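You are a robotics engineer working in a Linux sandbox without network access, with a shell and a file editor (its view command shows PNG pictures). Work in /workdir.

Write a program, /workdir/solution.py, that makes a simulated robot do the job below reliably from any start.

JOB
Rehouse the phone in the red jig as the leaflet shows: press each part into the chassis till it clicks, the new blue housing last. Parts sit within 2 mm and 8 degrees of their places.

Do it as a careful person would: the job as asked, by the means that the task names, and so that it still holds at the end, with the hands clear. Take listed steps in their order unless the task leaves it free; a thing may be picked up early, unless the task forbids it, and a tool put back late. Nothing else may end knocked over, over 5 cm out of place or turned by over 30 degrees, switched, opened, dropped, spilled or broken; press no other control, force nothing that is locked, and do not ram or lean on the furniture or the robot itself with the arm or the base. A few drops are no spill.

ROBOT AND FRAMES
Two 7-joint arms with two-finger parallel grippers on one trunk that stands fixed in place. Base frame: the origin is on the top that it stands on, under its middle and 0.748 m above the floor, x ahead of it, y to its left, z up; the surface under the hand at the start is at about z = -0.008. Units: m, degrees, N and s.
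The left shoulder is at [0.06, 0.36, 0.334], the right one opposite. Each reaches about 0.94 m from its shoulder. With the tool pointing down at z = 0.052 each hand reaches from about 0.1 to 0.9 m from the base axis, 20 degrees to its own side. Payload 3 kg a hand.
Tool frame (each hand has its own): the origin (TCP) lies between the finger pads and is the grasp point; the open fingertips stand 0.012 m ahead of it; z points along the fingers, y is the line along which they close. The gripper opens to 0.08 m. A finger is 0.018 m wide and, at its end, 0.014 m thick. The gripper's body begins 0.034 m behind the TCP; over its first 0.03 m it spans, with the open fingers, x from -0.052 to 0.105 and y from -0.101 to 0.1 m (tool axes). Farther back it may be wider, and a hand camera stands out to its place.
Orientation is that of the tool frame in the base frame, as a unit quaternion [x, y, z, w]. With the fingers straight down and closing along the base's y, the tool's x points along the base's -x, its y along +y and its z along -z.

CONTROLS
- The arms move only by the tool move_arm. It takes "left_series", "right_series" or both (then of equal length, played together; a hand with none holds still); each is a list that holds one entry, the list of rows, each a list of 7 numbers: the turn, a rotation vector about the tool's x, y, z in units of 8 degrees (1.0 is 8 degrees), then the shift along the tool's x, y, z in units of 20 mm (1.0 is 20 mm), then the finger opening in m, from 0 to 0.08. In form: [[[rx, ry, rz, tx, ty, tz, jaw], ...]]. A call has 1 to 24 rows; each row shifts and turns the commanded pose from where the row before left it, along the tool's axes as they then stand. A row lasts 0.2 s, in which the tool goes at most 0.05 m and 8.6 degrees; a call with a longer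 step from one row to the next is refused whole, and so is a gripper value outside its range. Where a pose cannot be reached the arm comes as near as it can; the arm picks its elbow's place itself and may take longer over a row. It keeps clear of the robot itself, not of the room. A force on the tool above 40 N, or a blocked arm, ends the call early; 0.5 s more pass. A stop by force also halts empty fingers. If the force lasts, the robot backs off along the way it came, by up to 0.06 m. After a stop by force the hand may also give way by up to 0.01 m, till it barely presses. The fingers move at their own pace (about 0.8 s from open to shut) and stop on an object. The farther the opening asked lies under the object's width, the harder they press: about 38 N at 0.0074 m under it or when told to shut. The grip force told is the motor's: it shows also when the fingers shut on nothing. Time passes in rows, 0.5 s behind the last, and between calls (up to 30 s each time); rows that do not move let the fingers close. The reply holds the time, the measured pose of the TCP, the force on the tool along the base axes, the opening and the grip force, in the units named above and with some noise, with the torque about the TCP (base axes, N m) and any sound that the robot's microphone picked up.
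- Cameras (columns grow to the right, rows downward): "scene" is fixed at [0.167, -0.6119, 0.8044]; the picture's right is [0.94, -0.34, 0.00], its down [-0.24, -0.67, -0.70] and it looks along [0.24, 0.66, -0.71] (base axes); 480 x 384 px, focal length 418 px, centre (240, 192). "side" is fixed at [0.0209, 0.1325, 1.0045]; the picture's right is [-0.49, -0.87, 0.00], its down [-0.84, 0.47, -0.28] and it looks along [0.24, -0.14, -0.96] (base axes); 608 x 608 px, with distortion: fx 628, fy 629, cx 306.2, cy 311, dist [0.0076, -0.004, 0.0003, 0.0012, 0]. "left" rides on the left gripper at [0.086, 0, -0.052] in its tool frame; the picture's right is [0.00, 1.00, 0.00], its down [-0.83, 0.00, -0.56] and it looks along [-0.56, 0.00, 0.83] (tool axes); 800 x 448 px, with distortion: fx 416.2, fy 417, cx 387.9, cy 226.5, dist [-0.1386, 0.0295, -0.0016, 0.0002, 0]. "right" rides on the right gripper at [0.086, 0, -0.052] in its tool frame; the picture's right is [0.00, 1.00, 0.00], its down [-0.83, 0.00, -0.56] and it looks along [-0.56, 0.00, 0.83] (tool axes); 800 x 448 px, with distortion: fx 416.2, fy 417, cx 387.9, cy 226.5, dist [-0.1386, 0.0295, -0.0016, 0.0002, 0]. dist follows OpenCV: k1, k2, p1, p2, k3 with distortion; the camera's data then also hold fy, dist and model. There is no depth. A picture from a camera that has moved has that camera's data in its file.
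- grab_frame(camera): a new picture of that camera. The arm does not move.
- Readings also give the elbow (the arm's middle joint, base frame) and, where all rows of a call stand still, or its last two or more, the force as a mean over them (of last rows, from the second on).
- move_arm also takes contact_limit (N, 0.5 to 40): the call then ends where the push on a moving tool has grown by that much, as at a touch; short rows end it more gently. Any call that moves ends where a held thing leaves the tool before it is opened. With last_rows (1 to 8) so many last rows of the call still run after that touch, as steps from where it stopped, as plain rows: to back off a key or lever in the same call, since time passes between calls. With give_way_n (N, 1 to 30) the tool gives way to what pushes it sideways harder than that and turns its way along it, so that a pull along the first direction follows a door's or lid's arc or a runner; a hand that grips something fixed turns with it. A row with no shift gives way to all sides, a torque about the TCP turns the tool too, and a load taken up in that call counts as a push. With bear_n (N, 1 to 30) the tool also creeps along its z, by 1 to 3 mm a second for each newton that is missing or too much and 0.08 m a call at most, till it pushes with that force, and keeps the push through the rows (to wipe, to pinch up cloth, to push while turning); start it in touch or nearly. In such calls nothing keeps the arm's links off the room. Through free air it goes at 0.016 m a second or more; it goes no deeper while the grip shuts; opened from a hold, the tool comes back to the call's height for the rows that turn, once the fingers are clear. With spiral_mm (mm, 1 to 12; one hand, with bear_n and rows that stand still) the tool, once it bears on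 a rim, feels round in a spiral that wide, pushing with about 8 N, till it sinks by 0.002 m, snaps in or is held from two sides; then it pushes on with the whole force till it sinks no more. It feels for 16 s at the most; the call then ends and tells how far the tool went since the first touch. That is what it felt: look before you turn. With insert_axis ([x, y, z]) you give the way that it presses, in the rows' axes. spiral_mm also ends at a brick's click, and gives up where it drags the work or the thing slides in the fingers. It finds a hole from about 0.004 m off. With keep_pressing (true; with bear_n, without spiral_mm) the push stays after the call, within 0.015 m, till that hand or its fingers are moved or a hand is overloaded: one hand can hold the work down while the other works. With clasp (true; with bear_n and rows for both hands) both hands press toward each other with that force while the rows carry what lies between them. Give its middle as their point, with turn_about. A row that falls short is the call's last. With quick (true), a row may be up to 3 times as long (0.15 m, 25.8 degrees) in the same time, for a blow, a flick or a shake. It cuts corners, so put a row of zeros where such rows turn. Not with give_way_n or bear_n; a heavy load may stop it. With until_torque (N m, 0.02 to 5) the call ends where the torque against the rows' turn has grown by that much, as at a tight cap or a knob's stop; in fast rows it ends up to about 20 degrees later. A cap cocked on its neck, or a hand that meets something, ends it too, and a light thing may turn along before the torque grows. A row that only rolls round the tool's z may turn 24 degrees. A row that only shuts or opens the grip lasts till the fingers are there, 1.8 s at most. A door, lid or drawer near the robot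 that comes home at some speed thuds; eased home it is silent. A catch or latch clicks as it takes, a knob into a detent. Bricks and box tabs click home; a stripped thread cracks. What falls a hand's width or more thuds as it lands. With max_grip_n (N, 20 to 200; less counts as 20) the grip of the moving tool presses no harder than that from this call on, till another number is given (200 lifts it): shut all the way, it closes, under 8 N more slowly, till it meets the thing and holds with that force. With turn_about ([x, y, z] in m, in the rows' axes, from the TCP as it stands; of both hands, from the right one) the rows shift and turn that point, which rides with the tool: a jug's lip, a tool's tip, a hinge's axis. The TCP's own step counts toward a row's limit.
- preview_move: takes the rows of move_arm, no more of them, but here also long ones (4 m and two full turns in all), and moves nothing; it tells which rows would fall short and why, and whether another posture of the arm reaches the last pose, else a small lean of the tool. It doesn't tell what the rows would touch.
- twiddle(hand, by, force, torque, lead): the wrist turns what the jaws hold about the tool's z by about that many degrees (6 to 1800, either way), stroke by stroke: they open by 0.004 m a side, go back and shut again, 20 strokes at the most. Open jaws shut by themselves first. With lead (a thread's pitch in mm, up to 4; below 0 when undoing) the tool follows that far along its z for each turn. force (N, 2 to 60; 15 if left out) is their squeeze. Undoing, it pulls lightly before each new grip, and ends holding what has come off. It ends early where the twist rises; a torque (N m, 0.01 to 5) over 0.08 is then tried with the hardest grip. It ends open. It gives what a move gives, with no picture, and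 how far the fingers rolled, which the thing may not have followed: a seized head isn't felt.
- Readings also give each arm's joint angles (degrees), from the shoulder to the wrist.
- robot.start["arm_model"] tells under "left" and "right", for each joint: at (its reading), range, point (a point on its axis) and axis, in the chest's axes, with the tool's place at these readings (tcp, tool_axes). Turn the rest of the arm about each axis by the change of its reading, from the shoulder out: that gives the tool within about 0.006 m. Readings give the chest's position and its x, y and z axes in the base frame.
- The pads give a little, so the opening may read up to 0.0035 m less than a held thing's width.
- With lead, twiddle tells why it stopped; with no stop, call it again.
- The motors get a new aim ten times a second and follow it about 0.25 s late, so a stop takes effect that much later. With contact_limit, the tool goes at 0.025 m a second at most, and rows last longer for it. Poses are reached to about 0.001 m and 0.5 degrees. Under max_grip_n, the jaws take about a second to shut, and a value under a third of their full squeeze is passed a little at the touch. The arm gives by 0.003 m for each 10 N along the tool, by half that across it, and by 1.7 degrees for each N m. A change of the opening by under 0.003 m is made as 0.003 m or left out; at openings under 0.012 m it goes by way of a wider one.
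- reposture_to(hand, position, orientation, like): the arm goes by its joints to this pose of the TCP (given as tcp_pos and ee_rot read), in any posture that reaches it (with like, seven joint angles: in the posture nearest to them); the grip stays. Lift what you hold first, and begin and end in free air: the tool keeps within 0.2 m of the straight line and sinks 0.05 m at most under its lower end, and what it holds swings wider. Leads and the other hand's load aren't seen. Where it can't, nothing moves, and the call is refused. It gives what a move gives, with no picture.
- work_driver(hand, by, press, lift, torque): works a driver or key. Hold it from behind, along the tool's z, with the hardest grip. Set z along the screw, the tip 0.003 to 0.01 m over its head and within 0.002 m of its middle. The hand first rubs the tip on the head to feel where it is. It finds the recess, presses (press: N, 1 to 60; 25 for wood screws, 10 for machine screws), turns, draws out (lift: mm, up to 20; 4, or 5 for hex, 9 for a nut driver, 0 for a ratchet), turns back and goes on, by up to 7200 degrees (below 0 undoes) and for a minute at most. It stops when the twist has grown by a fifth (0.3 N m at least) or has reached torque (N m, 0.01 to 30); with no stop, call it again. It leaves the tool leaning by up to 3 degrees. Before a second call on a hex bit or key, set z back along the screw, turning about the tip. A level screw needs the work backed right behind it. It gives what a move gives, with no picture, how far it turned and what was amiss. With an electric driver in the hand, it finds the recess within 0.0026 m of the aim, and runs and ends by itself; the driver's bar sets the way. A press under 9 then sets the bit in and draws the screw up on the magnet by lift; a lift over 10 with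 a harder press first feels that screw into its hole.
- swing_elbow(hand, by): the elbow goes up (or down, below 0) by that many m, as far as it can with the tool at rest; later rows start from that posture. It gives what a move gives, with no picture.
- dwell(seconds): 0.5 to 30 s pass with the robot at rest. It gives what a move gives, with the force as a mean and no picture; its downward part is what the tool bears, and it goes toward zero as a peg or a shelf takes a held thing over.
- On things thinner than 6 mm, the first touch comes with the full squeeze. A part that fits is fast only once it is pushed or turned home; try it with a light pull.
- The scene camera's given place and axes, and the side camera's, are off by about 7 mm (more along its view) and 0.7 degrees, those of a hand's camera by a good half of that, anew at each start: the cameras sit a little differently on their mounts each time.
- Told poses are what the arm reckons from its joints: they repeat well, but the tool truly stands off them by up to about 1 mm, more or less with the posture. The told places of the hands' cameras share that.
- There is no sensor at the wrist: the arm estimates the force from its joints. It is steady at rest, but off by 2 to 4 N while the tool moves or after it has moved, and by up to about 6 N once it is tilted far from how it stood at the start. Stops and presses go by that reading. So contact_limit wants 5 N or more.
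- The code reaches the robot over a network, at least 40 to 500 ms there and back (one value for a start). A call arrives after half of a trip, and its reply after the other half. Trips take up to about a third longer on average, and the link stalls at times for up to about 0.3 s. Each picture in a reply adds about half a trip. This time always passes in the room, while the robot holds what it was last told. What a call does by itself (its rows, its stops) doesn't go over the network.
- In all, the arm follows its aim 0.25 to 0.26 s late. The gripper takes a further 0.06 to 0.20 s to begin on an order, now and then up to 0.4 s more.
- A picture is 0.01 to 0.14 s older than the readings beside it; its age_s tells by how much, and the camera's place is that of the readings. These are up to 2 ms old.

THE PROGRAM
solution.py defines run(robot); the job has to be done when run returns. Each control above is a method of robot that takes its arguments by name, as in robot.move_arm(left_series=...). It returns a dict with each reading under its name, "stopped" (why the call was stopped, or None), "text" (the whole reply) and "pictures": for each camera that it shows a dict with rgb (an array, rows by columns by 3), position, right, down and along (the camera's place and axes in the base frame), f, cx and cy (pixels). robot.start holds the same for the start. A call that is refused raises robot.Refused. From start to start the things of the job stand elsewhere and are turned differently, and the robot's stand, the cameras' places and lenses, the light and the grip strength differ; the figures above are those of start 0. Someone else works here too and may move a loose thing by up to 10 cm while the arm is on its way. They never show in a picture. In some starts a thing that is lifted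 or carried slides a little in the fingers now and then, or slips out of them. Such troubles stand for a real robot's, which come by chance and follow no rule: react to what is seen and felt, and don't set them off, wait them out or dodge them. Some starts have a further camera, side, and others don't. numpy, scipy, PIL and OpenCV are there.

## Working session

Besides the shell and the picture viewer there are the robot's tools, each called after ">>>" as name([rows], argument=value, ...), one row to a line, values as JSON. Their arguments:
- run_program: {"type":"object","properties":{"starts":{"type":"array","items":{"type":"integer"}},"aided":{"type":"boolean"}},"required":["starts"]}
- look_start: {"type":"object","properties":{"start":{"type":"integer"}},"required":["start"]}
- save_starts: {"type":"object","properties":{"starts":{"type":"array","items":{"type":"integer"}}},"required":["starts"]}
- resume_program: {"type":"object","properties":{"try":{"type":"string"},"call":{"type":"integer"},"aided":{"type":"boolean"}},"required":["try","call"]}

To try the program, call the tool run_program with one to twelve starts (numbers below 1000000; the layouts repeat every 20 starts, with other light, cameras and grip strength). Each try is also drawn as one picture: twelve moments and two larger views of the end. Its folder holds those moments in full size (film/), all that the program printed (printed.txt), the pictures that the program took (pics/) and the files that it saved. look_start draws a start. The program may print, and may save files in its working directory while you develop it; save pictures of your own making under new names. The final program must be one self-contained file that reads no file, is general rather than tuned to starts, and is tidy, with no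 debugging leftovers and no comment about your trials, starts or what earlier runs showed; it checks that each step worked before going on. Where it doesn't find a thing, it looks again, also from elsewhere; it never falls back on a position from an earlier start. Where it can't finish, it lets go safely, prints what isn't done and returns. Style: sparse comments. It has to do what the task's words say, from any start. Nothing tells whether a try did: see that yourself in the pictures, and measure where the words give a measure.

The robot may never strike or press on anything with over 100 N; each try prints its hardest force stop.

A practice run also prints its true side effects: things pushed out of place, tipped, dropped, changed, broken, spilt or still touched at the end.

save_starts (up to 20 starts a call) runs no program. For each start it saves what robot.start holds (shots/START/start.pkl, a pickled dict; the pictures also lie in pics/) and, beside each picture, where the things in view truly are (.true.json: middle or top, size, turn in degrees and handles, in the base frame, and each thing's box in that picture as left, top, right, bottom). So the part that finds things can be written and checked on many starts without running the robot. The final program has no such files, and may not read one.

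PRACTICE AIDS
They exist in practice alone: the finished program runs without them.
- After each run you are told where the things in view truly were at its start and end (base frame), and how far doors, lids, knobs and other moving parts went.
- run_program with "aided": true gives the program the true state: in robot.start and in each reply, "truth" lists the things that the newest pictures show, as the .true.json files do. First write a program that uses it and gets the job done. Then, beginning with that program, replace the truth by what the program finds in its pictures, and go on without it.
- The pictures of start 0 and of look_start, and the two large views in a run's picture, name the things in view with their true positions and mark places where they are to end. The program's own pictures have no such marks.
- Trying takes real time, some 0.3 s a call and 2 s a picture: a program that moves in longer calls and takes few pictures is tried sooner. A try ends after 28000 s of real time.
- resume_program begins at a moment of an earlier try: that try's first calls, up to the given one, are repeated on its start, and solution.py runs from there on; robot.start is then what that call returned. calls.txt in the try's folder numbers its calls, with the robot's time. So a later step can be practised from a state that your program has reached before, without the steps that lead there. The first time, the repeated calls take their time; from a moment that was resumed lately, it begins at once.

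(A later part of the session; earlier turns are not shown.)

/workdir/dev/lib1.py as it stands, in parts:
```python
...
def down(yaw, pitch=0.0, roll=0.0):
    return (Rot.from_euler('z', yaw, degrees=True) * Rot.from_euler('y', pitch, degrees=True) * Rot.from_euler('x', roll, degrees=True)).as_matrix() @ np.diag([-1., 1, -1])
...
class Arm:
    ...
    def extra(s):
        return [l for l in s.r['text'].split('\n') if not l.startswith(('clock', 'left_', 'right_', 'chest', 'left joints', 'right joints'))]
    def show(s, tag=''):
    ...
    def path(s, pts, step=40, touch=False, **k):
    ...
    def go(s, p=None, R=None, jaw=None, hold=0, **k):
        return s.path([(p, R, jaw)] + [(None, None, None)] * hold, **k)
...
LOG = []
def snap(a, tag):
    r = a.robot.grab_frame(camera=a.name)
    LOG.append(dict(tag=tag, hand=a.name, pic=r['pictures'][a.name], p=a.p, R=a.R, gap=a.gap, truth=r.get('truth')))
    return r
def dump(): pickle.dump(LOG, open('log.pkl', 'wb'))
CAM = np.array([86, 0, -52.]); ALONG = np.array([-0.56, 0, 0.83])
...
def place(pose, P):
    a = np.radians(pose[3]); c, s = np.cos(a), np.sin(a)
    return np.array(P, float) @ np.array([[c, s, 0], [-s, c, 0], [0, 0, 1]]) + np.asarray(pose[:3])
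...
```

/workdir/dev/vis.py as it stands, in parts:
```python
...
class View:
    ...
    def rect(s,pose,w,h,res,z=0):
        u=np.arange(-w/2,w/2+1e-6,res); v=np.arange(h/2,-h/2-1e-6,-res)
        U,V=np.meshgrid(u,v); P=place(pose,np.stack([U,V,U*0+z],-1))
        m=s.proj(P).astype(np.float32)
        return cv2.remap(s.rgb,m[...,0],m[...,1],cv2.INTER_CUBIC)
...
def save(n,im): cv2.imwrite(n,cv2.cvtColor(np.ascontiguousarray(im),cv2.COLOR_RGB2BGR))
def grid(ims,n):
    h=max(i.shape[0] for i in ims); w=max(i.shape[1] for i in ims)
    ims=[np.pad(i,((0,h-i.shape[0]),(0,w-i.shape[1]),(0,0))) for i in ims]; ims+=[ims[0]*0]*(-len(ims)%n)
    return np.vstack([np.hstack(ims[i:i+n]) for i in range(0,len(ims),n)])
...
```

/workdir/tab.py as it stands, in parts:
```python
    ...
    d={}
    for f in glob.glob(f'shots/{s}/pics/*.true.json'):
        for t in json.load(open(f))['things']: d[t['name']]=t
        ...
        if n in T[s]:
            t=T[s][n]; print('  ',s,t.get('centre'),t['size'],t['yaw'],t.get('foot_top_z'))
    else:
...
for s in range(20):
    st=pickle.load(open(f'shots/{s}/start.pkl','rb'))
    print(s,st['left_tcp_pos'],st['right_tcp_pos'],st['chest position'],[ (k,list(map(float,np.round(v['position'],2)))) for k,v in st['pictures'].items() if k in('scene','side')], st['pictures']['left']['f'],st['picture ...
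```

View /workdir/v/a.png

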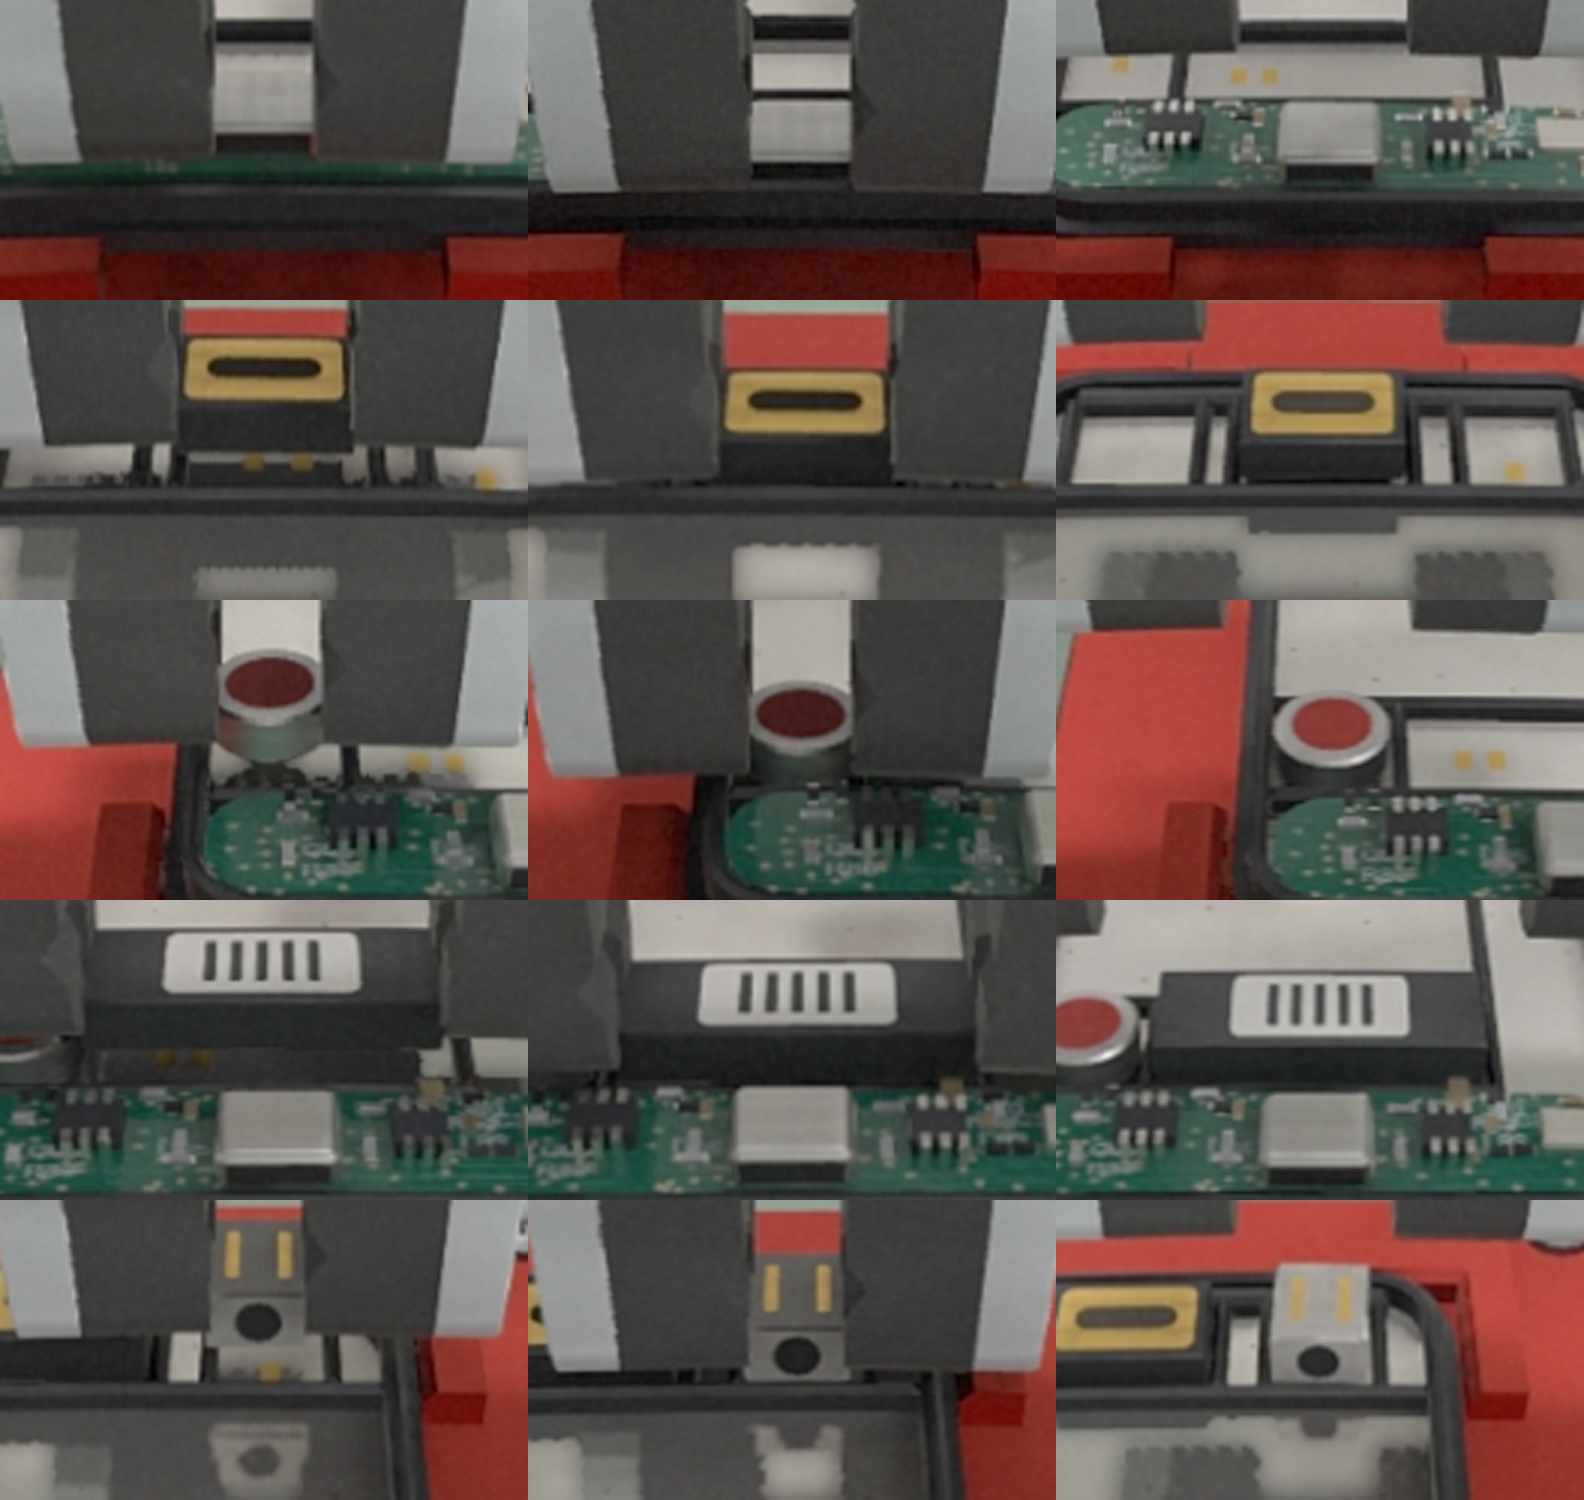

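```bash
cd /workdir; cat >> dev/lib1.py <<'E'
def polar(a, p, R, jaw=None):
    c = np.array([60, 360 if a.name == 'left' else -360]); p = np.array(p, float)
    u, v = a.cp[:2] - c, p[:2] - c; a0, a1 = np.arctan2(u[1], u[0]), np.arctan2(v[1], v[0]); rv = Rot.from_matrix(a.cR.T @ R).as_rotvec()
    n = max(1, int(np.ceil(max(np.linalg.norm(p - a.cp) / 33, np.degrees(np.linalg.norm(rv)) / 7.9))))
    pts = []
    for t in np.arange(1, n + 1) / n:
        r = np.linalg.norm(u) * (1 - t) + np.linalg.norm(v) * t; an = a0 + (a1 - a0) * t
        pts.append(([c[0] + r * np.cos(an), c[1] + r * np.sin(an), a.cp[2] * (1 - t) + p[2] * t], a.cR @ Rot.from_rotvec(rv * t).as_matrix(), jaw))
    return a.path(pts + [(None, None, None)] * 2, step=49)
def preview(a, pts):
    cp, cR, rows = a.cp, a.cR, []
    for p, R in pts:
        rows.append([*map(float, np.degrees(Rot.from_matrix(cR.T @ R).as_rotvec()) / 8), *map(float, cR.T @ (np.array(p) - cp) / 20), a.jaw / 1000]); cp, cR = np.array(p), R
    return a.robot.preview_move(**{a.name + '_series': [rows]})['text']
E
cat dev/lib1.py - > solution.py <<'E'
def run(robot):
    L, R = Arm(robot, 'left'), Arm(robot, 'right')
    print(robot.start['left_ee_rot'], robot.start['right_ee_rot'], robot.start['right_joint angles'])
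    T = {}
    for a, p in ((L, (310, 200, 300)), (R, (330, -330, 300))):
        a.go([*a.cp[:2], max(a.cp[2], 340)]); polar(a, (*p[:2], 340), down(0, 15)); a.go(p, down(0, 32), hold=2)
        T.update({t['name']: t for t in snap(a, 'wide')['truth']})
    P = {k: np.array([*np.array(t['centre']) * 1000, t['yaw']]) for k, t in T.items()}
    J = P['stripped phone chassis']; print('J', J)
    park = {'left': (330, 450, 300), 'right': (330, -480, 300) if J[1] > -200 else (100, -740, 300)}
    polar(R, park['right'], down(0))
    for a, mat in ((L, 'small parts mat'), (R, 'large parts mat')):
        M = P[mat]
        for tag, tg, yaw, pitch, d, jaw in (('mat', M, M[3] + 90, 25, 230, 80), ('mat', M, M[3] + 90, 0, 190, 30), ('jig', J, J[3] + 90, 25, 190, 80), ('jig', J, J[3] + 90, 0, 125, 20), ('jig', J, J[3] + 30, 10, 150, 50), ('jig', J, J[3] + 150, 10, 150, 80)):
            Rr = down(yaw, pitch); p = tg[:3] - Rr @ (CAM + d * ALONG)
            t = preview(a, [(p, Rr)])
            if 'every' not in t: print('skip', a.name, tag, yaw, t); continue
            a.go(p, Rr, jaw, hold=3); snap(a, tag)
        polar(a, (J[0] + 30, J[1], 130), down(0))
        for k, p in P.items():
            if k.split()[-1] in ('camera', 'earpiece', 'jack', 'motor', 'loudspeaker', 'strip', 'shield', 'battery', 'housing') or 'socket' in k or 'logic' in k:
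                for turn in (0, 90, -90, 180, -179):
                    Rr = down(p[3] + 90 + turn)
                    print('REACH', a.name, k, turn, '|', preview(a, [(a.cp, down(turn / 2)), (a.cp, Rr), ((*p[:2], 60), Rr), ((*p[:2], p[2] + 10), Rr)]))
        for k, y in (('bottom', -53), ('mid', 0), ('top', 51)):
            p = place(J, (0, y, 0))
            for turn in (0, 90, -90, 180, -179):
                Rr = down(J[3] + 90 + turn)
                print('REACH', a.name, k, turn, '|', preview(a, [(a.cp, down(turn / 2)), (a.cp, Rr), ((*p[:2], 60), Rr), ((*p[:2], p[2] + 10), Rr)]))
        polar(a, park[a.name], down(0))
    LOG.append(T); dump()
    print('.' * 2500)
E
sed -i "s/print('.' \* 2500)/print(' ' * 2500)/" solution.py
```

```text
(no output)
```

>>> run_program(starts=[4,19], aided=true)

```text
start 4: the program crashed; ended at 11 s after 8 calls; force stops 0; side effects: none; picture: runs/009_start4/film.png
truly, at the start (base frame, m): blue logic board middle [0.212, -0.148, 0.008], turned -101.0 degrees; green socket board middle [0.065, 0.215, 0.008], turned -101.0 degrees; square camera middle [0.178, 0.215, 0.009], turned -103.0 degrees; gold earpiece middle [0.167, 0.166, 0.008], turned -105.0 degrees; white headphone jack middle [0.156, 0.117, 0.009], turned -100.0 degrees; round vibration motor middle [0.124, 0.227, 0.008], turned -102.0 degrees; long loudspeaker middle [0.113, 0.178, 0.008], turned -104.0 degrees; orange link strip middle [0.074, 0.132, 0.008], turned -106.0 degrees; black board shield middle [0.153, -0.14, 0.008], turned -96.0 degrees; small phone battery middle [0.084, -0.13, 0.009], turned -98.0 degrees; new blue housing middle [0.132, -0.232, 0.01], turned -100.0 degrees; phone leaflet middle [0.509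, -0.019, 0.126], turned -86.0 degrees; blue charging board middle [0.317, 0.323, 0.035], turned -92.0 degrees; white sleeve middle [0.355, 0.457, 0.023], turned -92.0 degrees; silver torch lens middle [0.259, 0.327, 0.011], turned -92.0 degrees; peg holder middle [0.249, 0.327, 0.001], turned -92.0 degrees
truly, at the end (base frame, m): blue logic board middle [0.212, -0.148, 0.008], turned -101.0 degrees; green socket board middle [0.065, 0.215, 0.008], turned -101.0 degrees; square camera middle [0.178, 0.215, 0.009], turned -103.0 degrees; gold earpiece middle [0.167, 0.166, 0.008], turned -105.0 degrees; white headphone jack middle [0.156, 0.117, 0.009], turned -100.0 degrees; round vibration motor middle [0.124, 0.227, 0.008], turned -102.0 degrees; long loudspeaker middle [0.113, 0.178, 0.008], turned -104.0 degrees; orange link strip middle [0.074, 0.132, 0.008], turned -106.0 degrees; black board shield middle [0.153, -0.14, 0.008], turned -96.0 degrees; small phone battery middle [0.084, -0.13, 0.009], turned -98.0 degrees; new blue housing middle [0.132, -0.232, 0.01], turned -100.0 degrees; blue charging board middle [0.317, 0.323, 0.035], turned -92.0 degrees; silver torch lens middle [0.259, 0.327, 0.011], turned -92.0 degrees; blue port bung middle [0.219, 0.306, 0.011], turned -92.0 degrees; peg holder middle [0.249, 0.327, 0.001], turned -92.0 degrees; red button middle [0.175, 0.307, 0.011], turned -92.0 degrees
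[0.0, 1.0, 0.0, 0.0] [0.0, 1.0, 0.0, 0.0] [5.9, -5.0, 6.5, 136.5, 0.8, 48.5, 11.9]
   >> ['head pan, tilt: [-1.7, 63.8]']
   >> ['head pan, tilt: [-1.7, 63.8]']
   >> ['head pan, tilt: [-1.7, 63.8]']
   >> ['head pan, tilt: [-1.7, 63.8]']
   >> ['head pan, tilt: [-1.7, 63.8]']
   >> ['head pan, tilt: [-1.7, 63.8]']
Traceback (most recent call last):
  File "solution.py", line 80, in run
    J = P['stripped phone chassis']; print('J', J)
        ~^^^^^^^^^^^^^^^^^^^^^^^^^^
KeyError: 'stripped phone chassis'

start 19: the program crashed; ended at 21 s after 9 calls; force stops 0; side effects: none; picture: runs/009_start19/film.png
truly, at the start (base frame, m): blue logic board middle [0.301, -0.561, 0.009], turned -106.0 degrees; green socket board middle [0.164, -0.221, 0.009], turned -88.0 degrees; square camera middle [0.274, -0.196, 0.011], turned -90.0 degrees; gold earpiece middle [0.274, -0.246, 0.009], turned -92.0 degrees; white headphone jack middle [0.275, -0.296, 0.01], turned -87.0 degrees; round vibration motor middle [0.219, -0.196, 0.009], turned -89.0 degrees; long loudspeaker middle [0.219, -0.246, 0.01], turned -91.0 degrees; orange link strip middle [0.192, -0.3, 0.009], turned -93.0 degrees; black board shield middle [0.243, -0.548, 0.009], turned -101.0 degrees; small phone battery middle [0.176, -0.532, 0.01], turned -103.0 degrees; new blue housing middle [0.214, -0.637, 0.011], turned -105.0 degrees; power bank leaflet middle [0.543, 0.234, 0.127], turned -86.0 degrees; large parts mat middle [0.224, -0.593, 0.004], turned -103.0 degrees; blue charging board middle [0.366, -0.087, 0.036], turned -86.0 degrees; white sleeve middle [0.387, 0.05, 0.024], turned -86.0 degrees; silver torch lens middle [0.308, -0.09, 0.012], turned -86.0 degrees
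truly, at the end (base frame, m): blue logic board middle [0.301, -0.561, 0.009], turned -106.0 degrees; green socket board middle [0.164, -0.221, 0.009], turned -88.0 degrees; square camera middle [0.274, -0.196, 0.011], turned -90.0 degrees; gold earpiece middle [0.274, -0.246, 0.009], turned -92.0 degrees; white headphone jack middle [0.275, -0.296, 0.01], turned -87.0 degrees; round vibration motor middle [0.219, -0.196, 0.009], turned -89.0 degrees; long loudspeaker middle [0.219, -0.246, 0.01], turned -91.0 degrees; orange link strip middle [0.192, -0.3, 0.009], turned -93.0 degrees; black board shield middle [0.243, -0.548, 0.009], turned -101.0 degrees; small phone battery middle [0.176, -0.532, 0.01], turned -103.0 degrees; new blue housing middle [0.214, -0.637, 0.011], turned -105.0 degrees; power bank base middle [0.285, 0.214, 0.021], turned -86.0 degrees; green cell middle [0.289, 0.342, 0.035], turned -164.0 degrees; green cell middle [0.338, 0.346, 0.035], turned -117.0 degrees; green cell middle [0.24, 0.339, 0.035], turned 149.0 degrees; power bank leaflet middle [0.543, 0.234, 0.127], turned -86.0 degrees
[0.0, 1.0, 0.0, 0.0] [-0.002, 1.0, 0.0, -0.002] [-86.9, -17.4, -2.0, 147.2, -1.0, 50.2, -88.4]
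J [ 306. -401.    7.  -86.]
Traceback (most recent call last):
  File "solution.py", line 84, in run
    M = P[mat]
        ~^^^^^
KeyError: 'small parts mat'
```

```bash
cd /workdir; ls runs/009_start4/pics; python3 -c "
import sys,glob;sys.path.insert(0,'dev')
from vis import *
a=[cv2.imread(f)[::-1,::-1,::-1] for s in (4,19) for f in sorted(glob.glob(f'runs/009_start{s}/pics/*.png'))[4:]]
a+=[cv2.resize(cv2.imread('shots/4/pics/000_scene.png')[150:350,80:400,::-1],None,fx=2.24,fy=2.24),cv2.imread('shots/4/pics/000_side.png')[100:548,:,::-1]]
save('v/a.jpg',grid(a,2))"
```

```text
000_left.json
000_left.png
000_right.json
000_right.png
000_scene.json
000_scene.png
000_side.json
000_side.png
005_left.json
005_left.png
010_right.json
010_right.png
```

View /workdir/v/a.jpg

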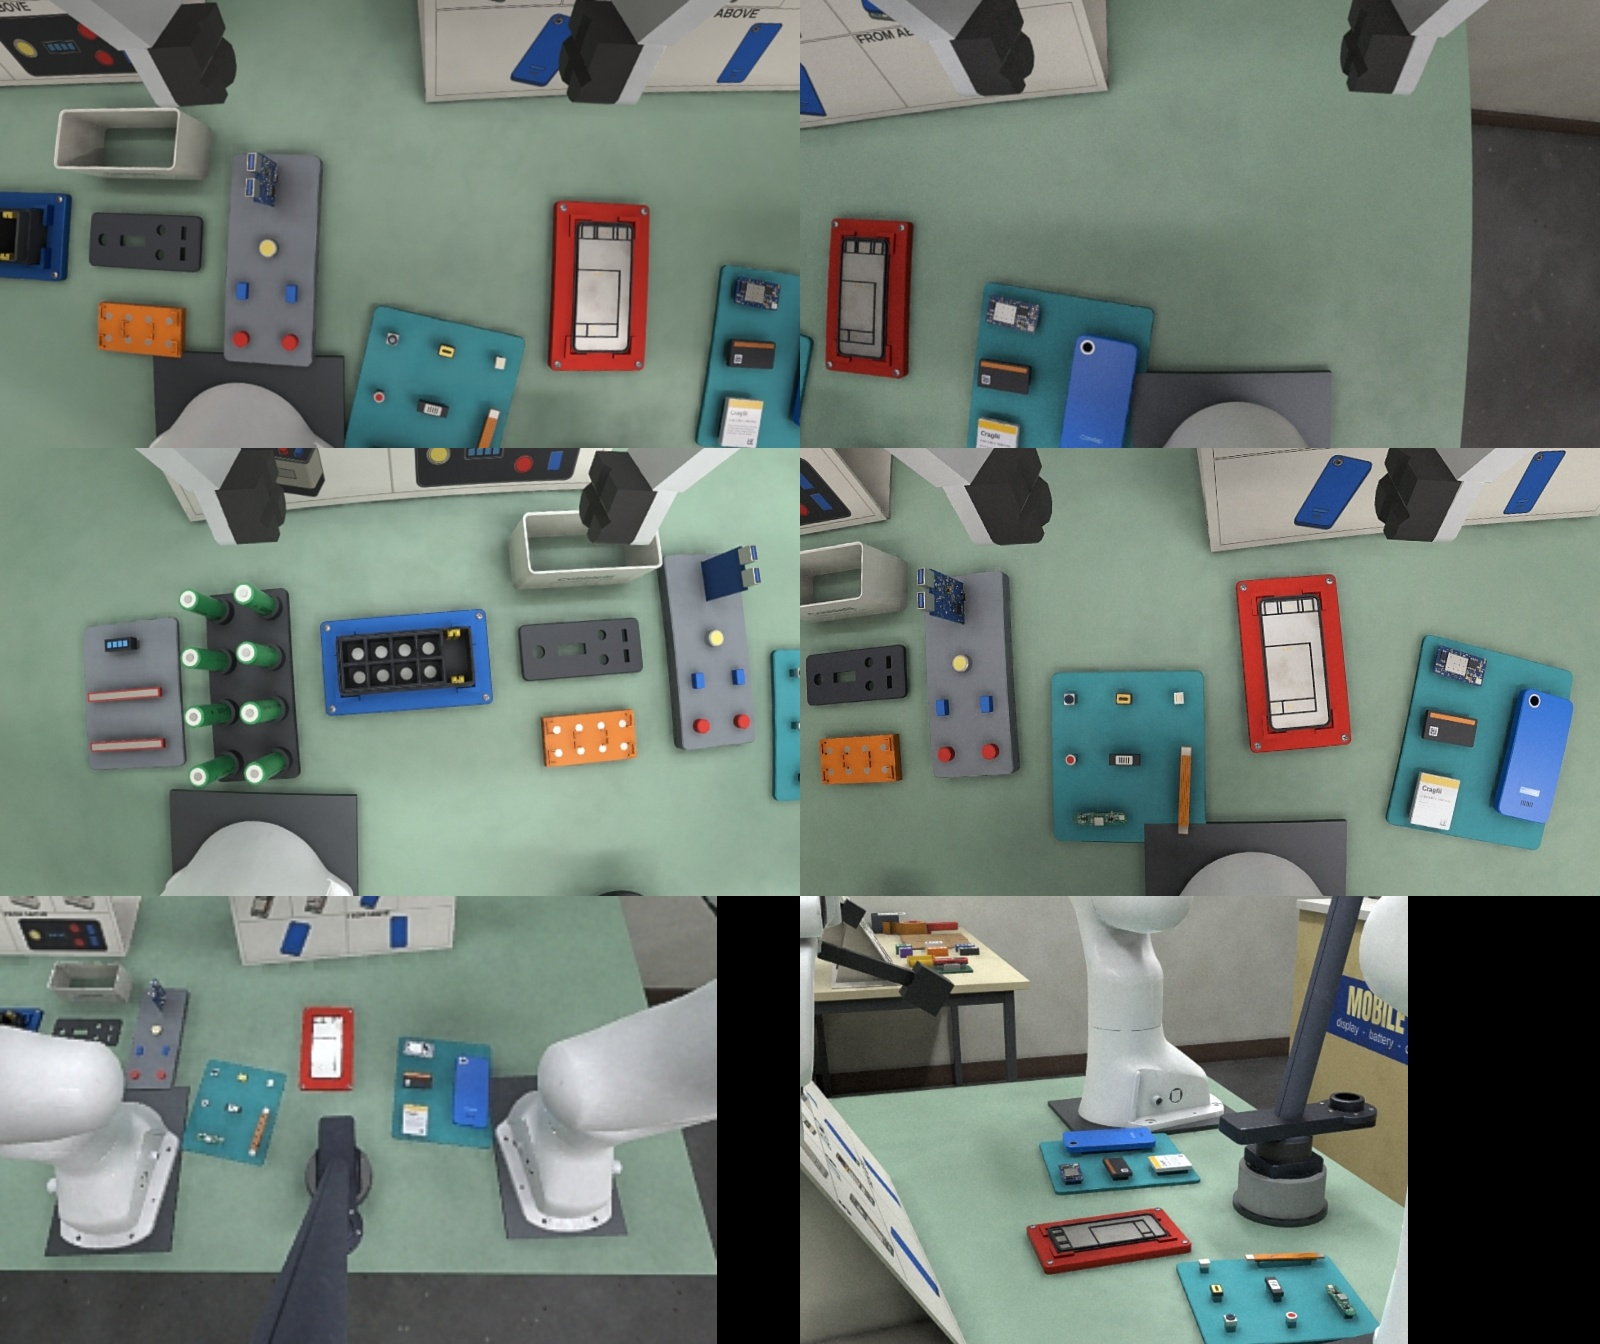

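```bash
cd /workdir; cat > dev/lay.py <<'E'
import json,glob
from vis import *
KEY={'blue logic board':'logic','green socket board':'socket','square camera':'camera','gold earpiece':'earpiece','white headphone jack':'jack','round vibration motor':'motor','long loudspeaker':'speaker','orange link strip':'strip','black board shield':'shield','small phone battery':'battery','new blue housing':'housing','stripped phone chassis':'chassis','phone leaflet':'leaflet','blue charging board':'charger','peg holder':'peg','white sleeve':'sleeve'}
def layout(s):
    d={}
    for f in glob.glob(f'shots/{s}/pics/*.true.json'):
        for t in json.load(open(f))['things']:
            if t['name'] in KEY: d[KEY[t['name']]]=(np.array([*np.array(t['centre'][:2])*1000,t['foot_top_z'][0]*1000,t['yaw']]),np.array(t['size'])*1000)
    st=pickle.load(open(f'shots/{s}/start.pkl','rb')); z=d['battery'][0][2]-3; best=None
    for c in ('scene','side'):
        v=View(st['pictures'][c]); im=v.rect(np.array([280,-150,z,0]),400,800,1).astype(np.float32)
        red=((im[...,0]-im[...,1])/(im.sum(2)+20)>.15).astype(np.uint8)
        for k in cv2.findContours(cv2.morphologyEx(red,cv2.MORPH_CLOSE,np.ones((9,9))),cv2.RETR_EXTERNAL,cv2.CHAIN_APPROX_NONE)[0]:
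            (x,y),(w,h),a=cv2.minAreaRect(k)
            if w<h: w,h,a=h,w,a-90
            e=abs(w-160)+abs(h-95)
            if best is None or e<best[0]: best=(e,np.array([80+x,250-y,z,-a-90]))
    d['chassis']=(best[1],np.array([58,123,6]))
    return d
if __name__=='__main__':
    ims=[]; A={}
    for s in range(20):
        d=A[s]=layout(s); im=np.full((290,480,3),255,np.uint8); y0=500 if s!=19 else 200
        px=lambda p:np.stack([(y0-p[...,1])/2,(560-p[...,0])/2],-1).astype(np.int32)
        for k,(p,z) in d.items():
            cv2.polylines(im,[px(place(p,np.array([[1,1,0],[1,-1,0],[-1,-1,0],[-1,1,0]])*z/2))],True,(255,0,0) if k=='chassis' else (0,0,255) if k in('charger','leaflet','sleeve') else (0,0,0),1)
        for c in ((60,360),(60,-360),(0,0)): cv2.circle(im,tuple(map(int,px(np.array(c)))),32,(90,90,90),-1)
        cv2.putText(im,str(s),(5,20),0,.7,(0,0,0),2); ims.append(im)
        print(s,np.round(d['chassis'][0]), 'leaf front', np.round(place(d['leaflet'][0],np.array([0,-96,0]))[:2]) if 'leaflet' in d else None,'charger in jig', np.round(place([0,0,0,-d['chassis'][0][3]],d['charger'][0][:3]-d['chassis'][0][:3])))
    pickle.dump(A,open('dev/layouts.pkl','wb'))
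    save('v/a.png',grid(ims,4))
E
python3 dev/lay.py
```

```text
0 [290.  -2.   2. -84.] leaf front [434. 139.] charger in jig [-311.   82.   -6.]
1 [286.  -2.   6. -85.] leaf front [496.  13.] charger in jig [-322.   93.   -6.]
2 [268.  51.   2. -88.] leaf front [446.  49.] charger in jig [-313.   95.   -6.]
3 [283. -25.   7. -89.] leaf front [466. -20.] charger in jig [-325.   80.   -7.]
4 [226.  48.   3. -92.] leaf front [413. -26.] charger in jig [-278.   82.   -6.]
5 [275.  16.   3. -94.] leaf front [433.   1.] charger in jig [-311.   79.   -7.]
6 [228. -58.   1. -96.] leaf front [ 407. -172.] charger in jig [-300.   80.   -6.]
7 [300.  60.   3. -96.] leaf front [475.  72.] charger in jig [-307.   86.   -6.]
8 [309.  42.   4. -91.] leaf front [423. -61.] charger in jig [-308.   85.   -6.]
9 [273.  48.   0. -86.] leaf front [463. -40.] charger in jig [-308.   87.   -6.]
10 [305. -22.   4. -84.] leaf front [471.  62.] charger in jig [-299.   86.   -6.]
11 [305. -16.   0. -85.] leaf front [ 472. -140.] charger in jig [-307.   74.   -6.]
12 [293. -13.   4. -87.] leaf front [408. -23.] charger in jig [-306.   72.   -6.]
13 [274.  38.   2. -91.] leaf front [453.  33.] charger in jig [-309.   90.   -7.]
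14 [267.  -7.   5. -96.] leaf front [414.  -5.] charger in jig [-293.   88.   -6.]
15 [316.  -7.   9. -86.] leaf front [504.  45.] charger in jig [-311.   78.   -7.]
16 [298.   9.   7. -90.] leaf front [476. -65.] charger in jig [-307.   78.   -6.]
17 [319.  35.   4. -94.] leaf front [430.   2.] charger in jig [-303.   84.   -6.]
18 [294. -40.   8. -90.] leaf front [ 476. -147.] charger in jig [-308.   88.   -6.]
19 [ 314. -413.    4.  -85.] leaf front None charger in jig [-320.   81.   -6.]
```

View /workdir/v/a.png

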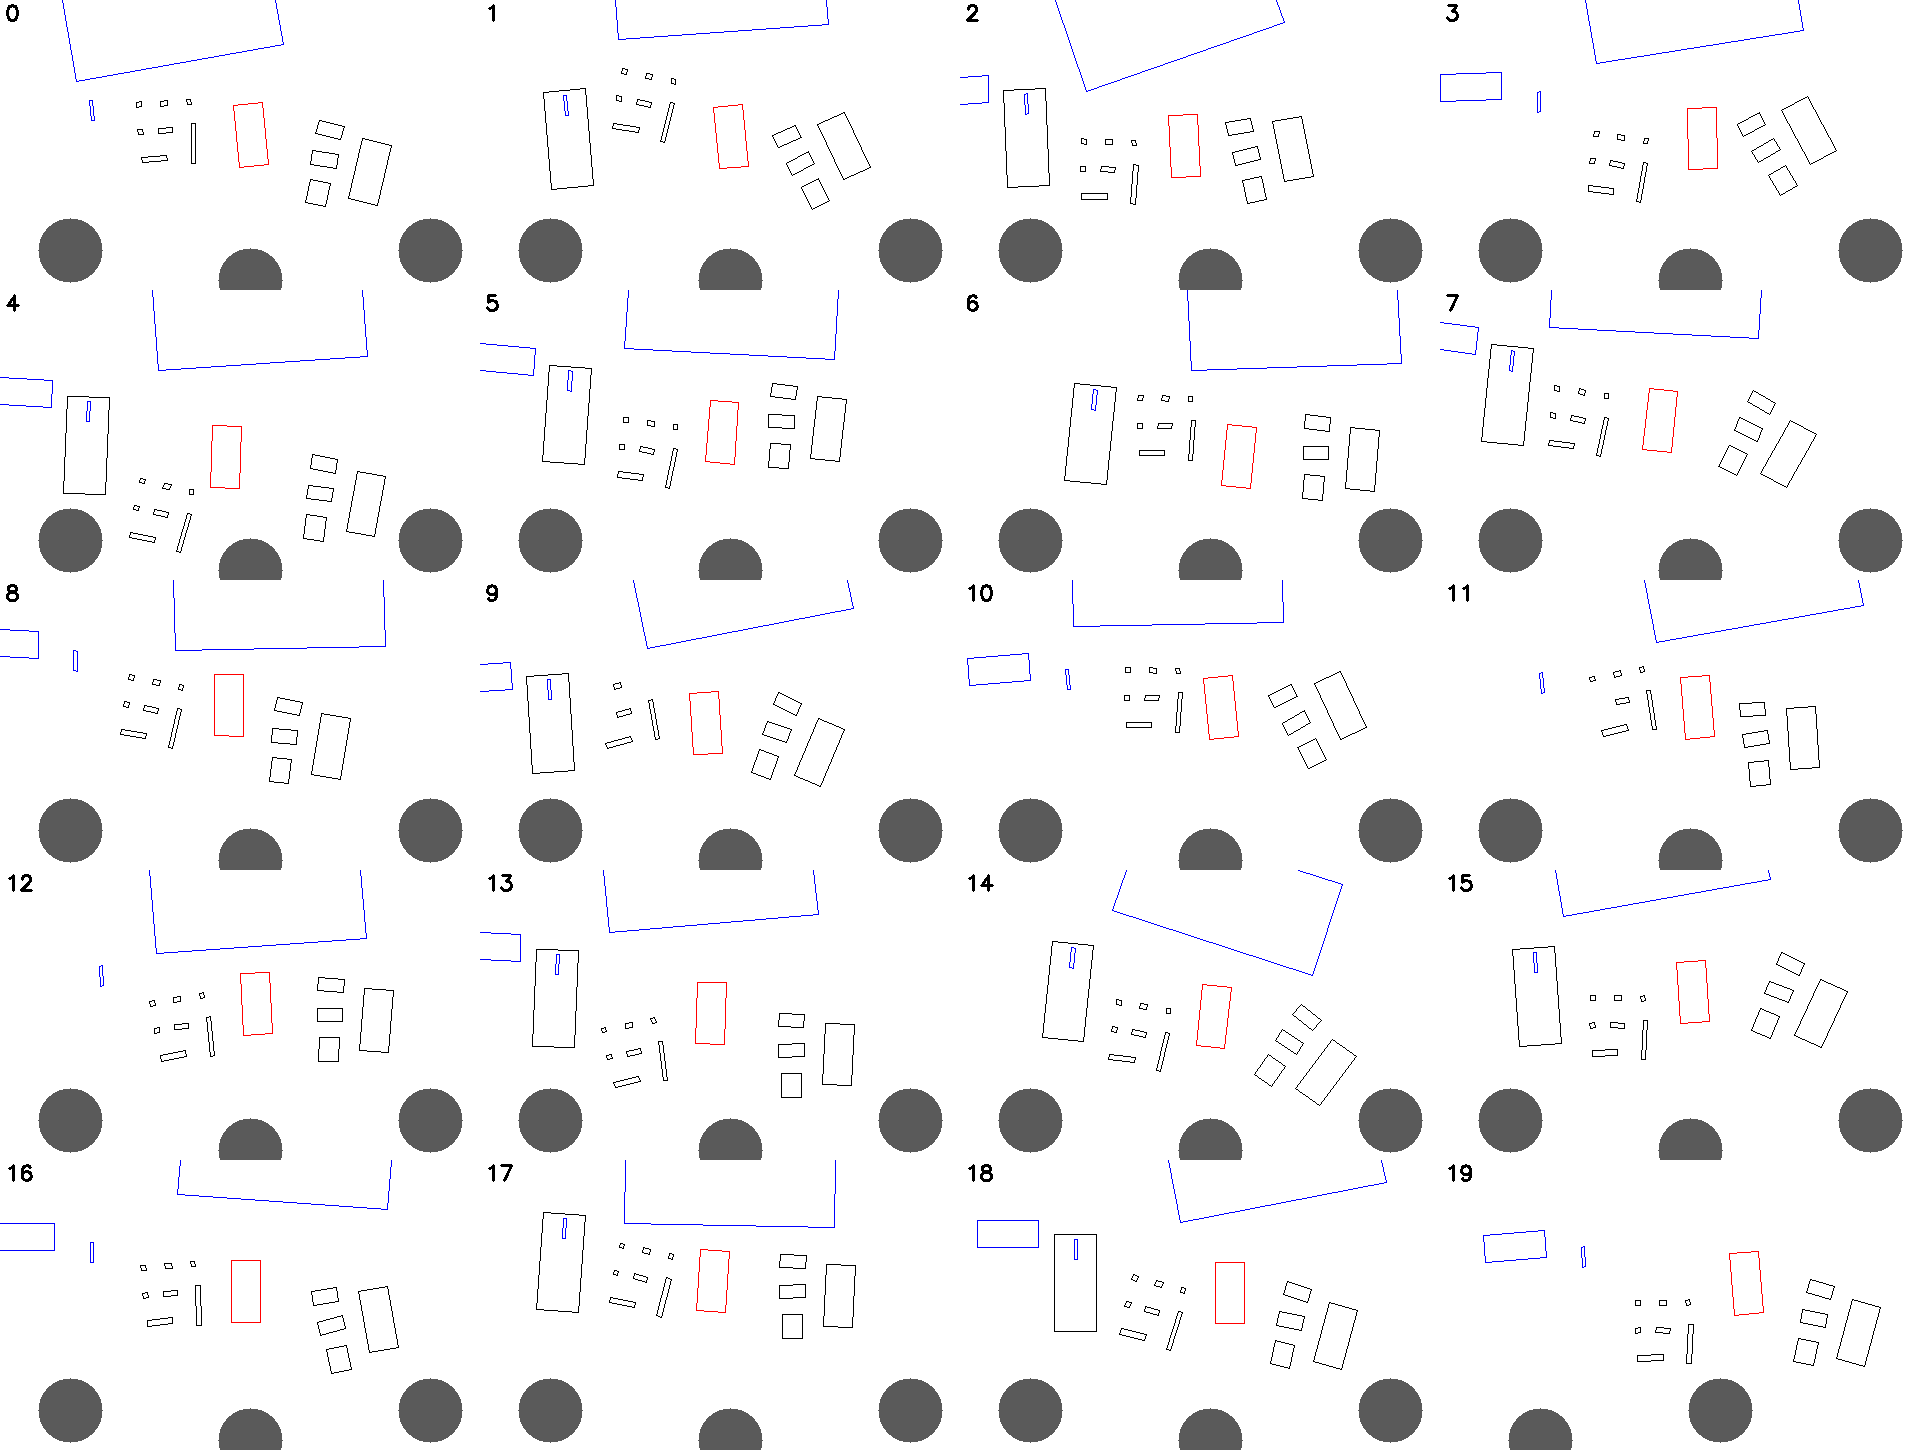

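```bash
cd /workdir; (cat dev/lib1.py; sed -n '3,20p' dev/vis.py; cat <<'E'
def jig(v):
    im=v.rect(np.array([280,0,4,0]),400,500,1).astype(np.float32); best=None
    red=((im[...,0]-im[...,1])/(im.sum(2)+20)>.15).astype(np.uint8)
    for k in cv2.findContours(cv2.morphologyEx(red,cv2.MORPH_CLOSE,np.ones((9,9))),cv2.RETR_EXTERNAL,cv2.CHAIN_APPROX_NONE)[0]:
        (x,y),(w,h),a=cv2.minAreaRect(k)
        if w<h: w,h,a=h,w,a-90
        e=abs(w-160)+abs(h-95)
        if best is None or e<best[0]: best=(e,np.array([80+x,250-y,4,-a-90]))
    return best[1]
def run(robot):
    L, R = Arm(robot, 'left'), Arm(robot, 'right')
    T = {t['name']: t for t in robot.start['truth']}
    for a, p in ((L, (310, 150, 300)), (R, (330, -250, 300))):
        a.go([*a.cp[:2], max(a.cp[2], 340)]); polar(a, (*p[:2], 340), down(0, 15)); a.go(p, down(0, 32), hold=2)
        T.update({t['name']: t for t in snap(a, 'wide')['truth']})
    P = {k: np.array([*np.array(t['centre']) * 1000, t['yaw']]) for k, t in T.items()}
    J = jig(View(LOG[0]['pic'])); J[2] = P['small phone battery'][2] - 2
    park = {'left': (330, 450, 300), 'right': (330, -480, 300)}
    polar(R, park['right'], down(0))
    for a, names in ((L, ('gold earpiece', 'long loudspeaker', 'green socket board', 'orange link strip')), (R, ('blue logic board', 'black board shield', 'small phone battery', 'new blue housing'))):
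        polar(a, (J[0] + 30, J[1], 130), down(0))
        todo = [('jig', J, J[3] + 90 + y, pi, d, j) for y, pi, d, j in ((0, 25, 190, 80), (0, 0, 125, 20), (-90, 10, 140, 50), (0, 0, 105, 10), (70, 10, 140, 80))]
        for n in names: todo += [(n, P[n], P[n][3] + 90 + y, pi, d + 25 * ('housing' in n), 80) for y, pi, d in ((0, -12, 115), (-35 if a is L else 35, 25, 135))]
        for tag, tg, yaw, pitch, d, jaw in todo:
            Rr = down(yaw, pitch); p = tg[:3] - Rr @ (CAM + d * ALONG)
            t = preview(a, [(p, Rr)])
            if 'every' not in t: print('skip', a.name, tag, yaw, t); continue
            a.go(p, Rr, jaw, hold=4); snap(a, tag)
        a.go([*a.cp[:2], 130], down(0)); polar(a, (J[0] + 30, J[1], 200), down(0)); polar(a, park[a.name], down(0))
    LOG.append((P, J)); dump()
E
) > solution.py; sed -i "s/'right joints'))/'right joints', 'head pan'))/" solution.py dev/lib1.py; python3 -c "import solution"
```

```text
(no output)
```

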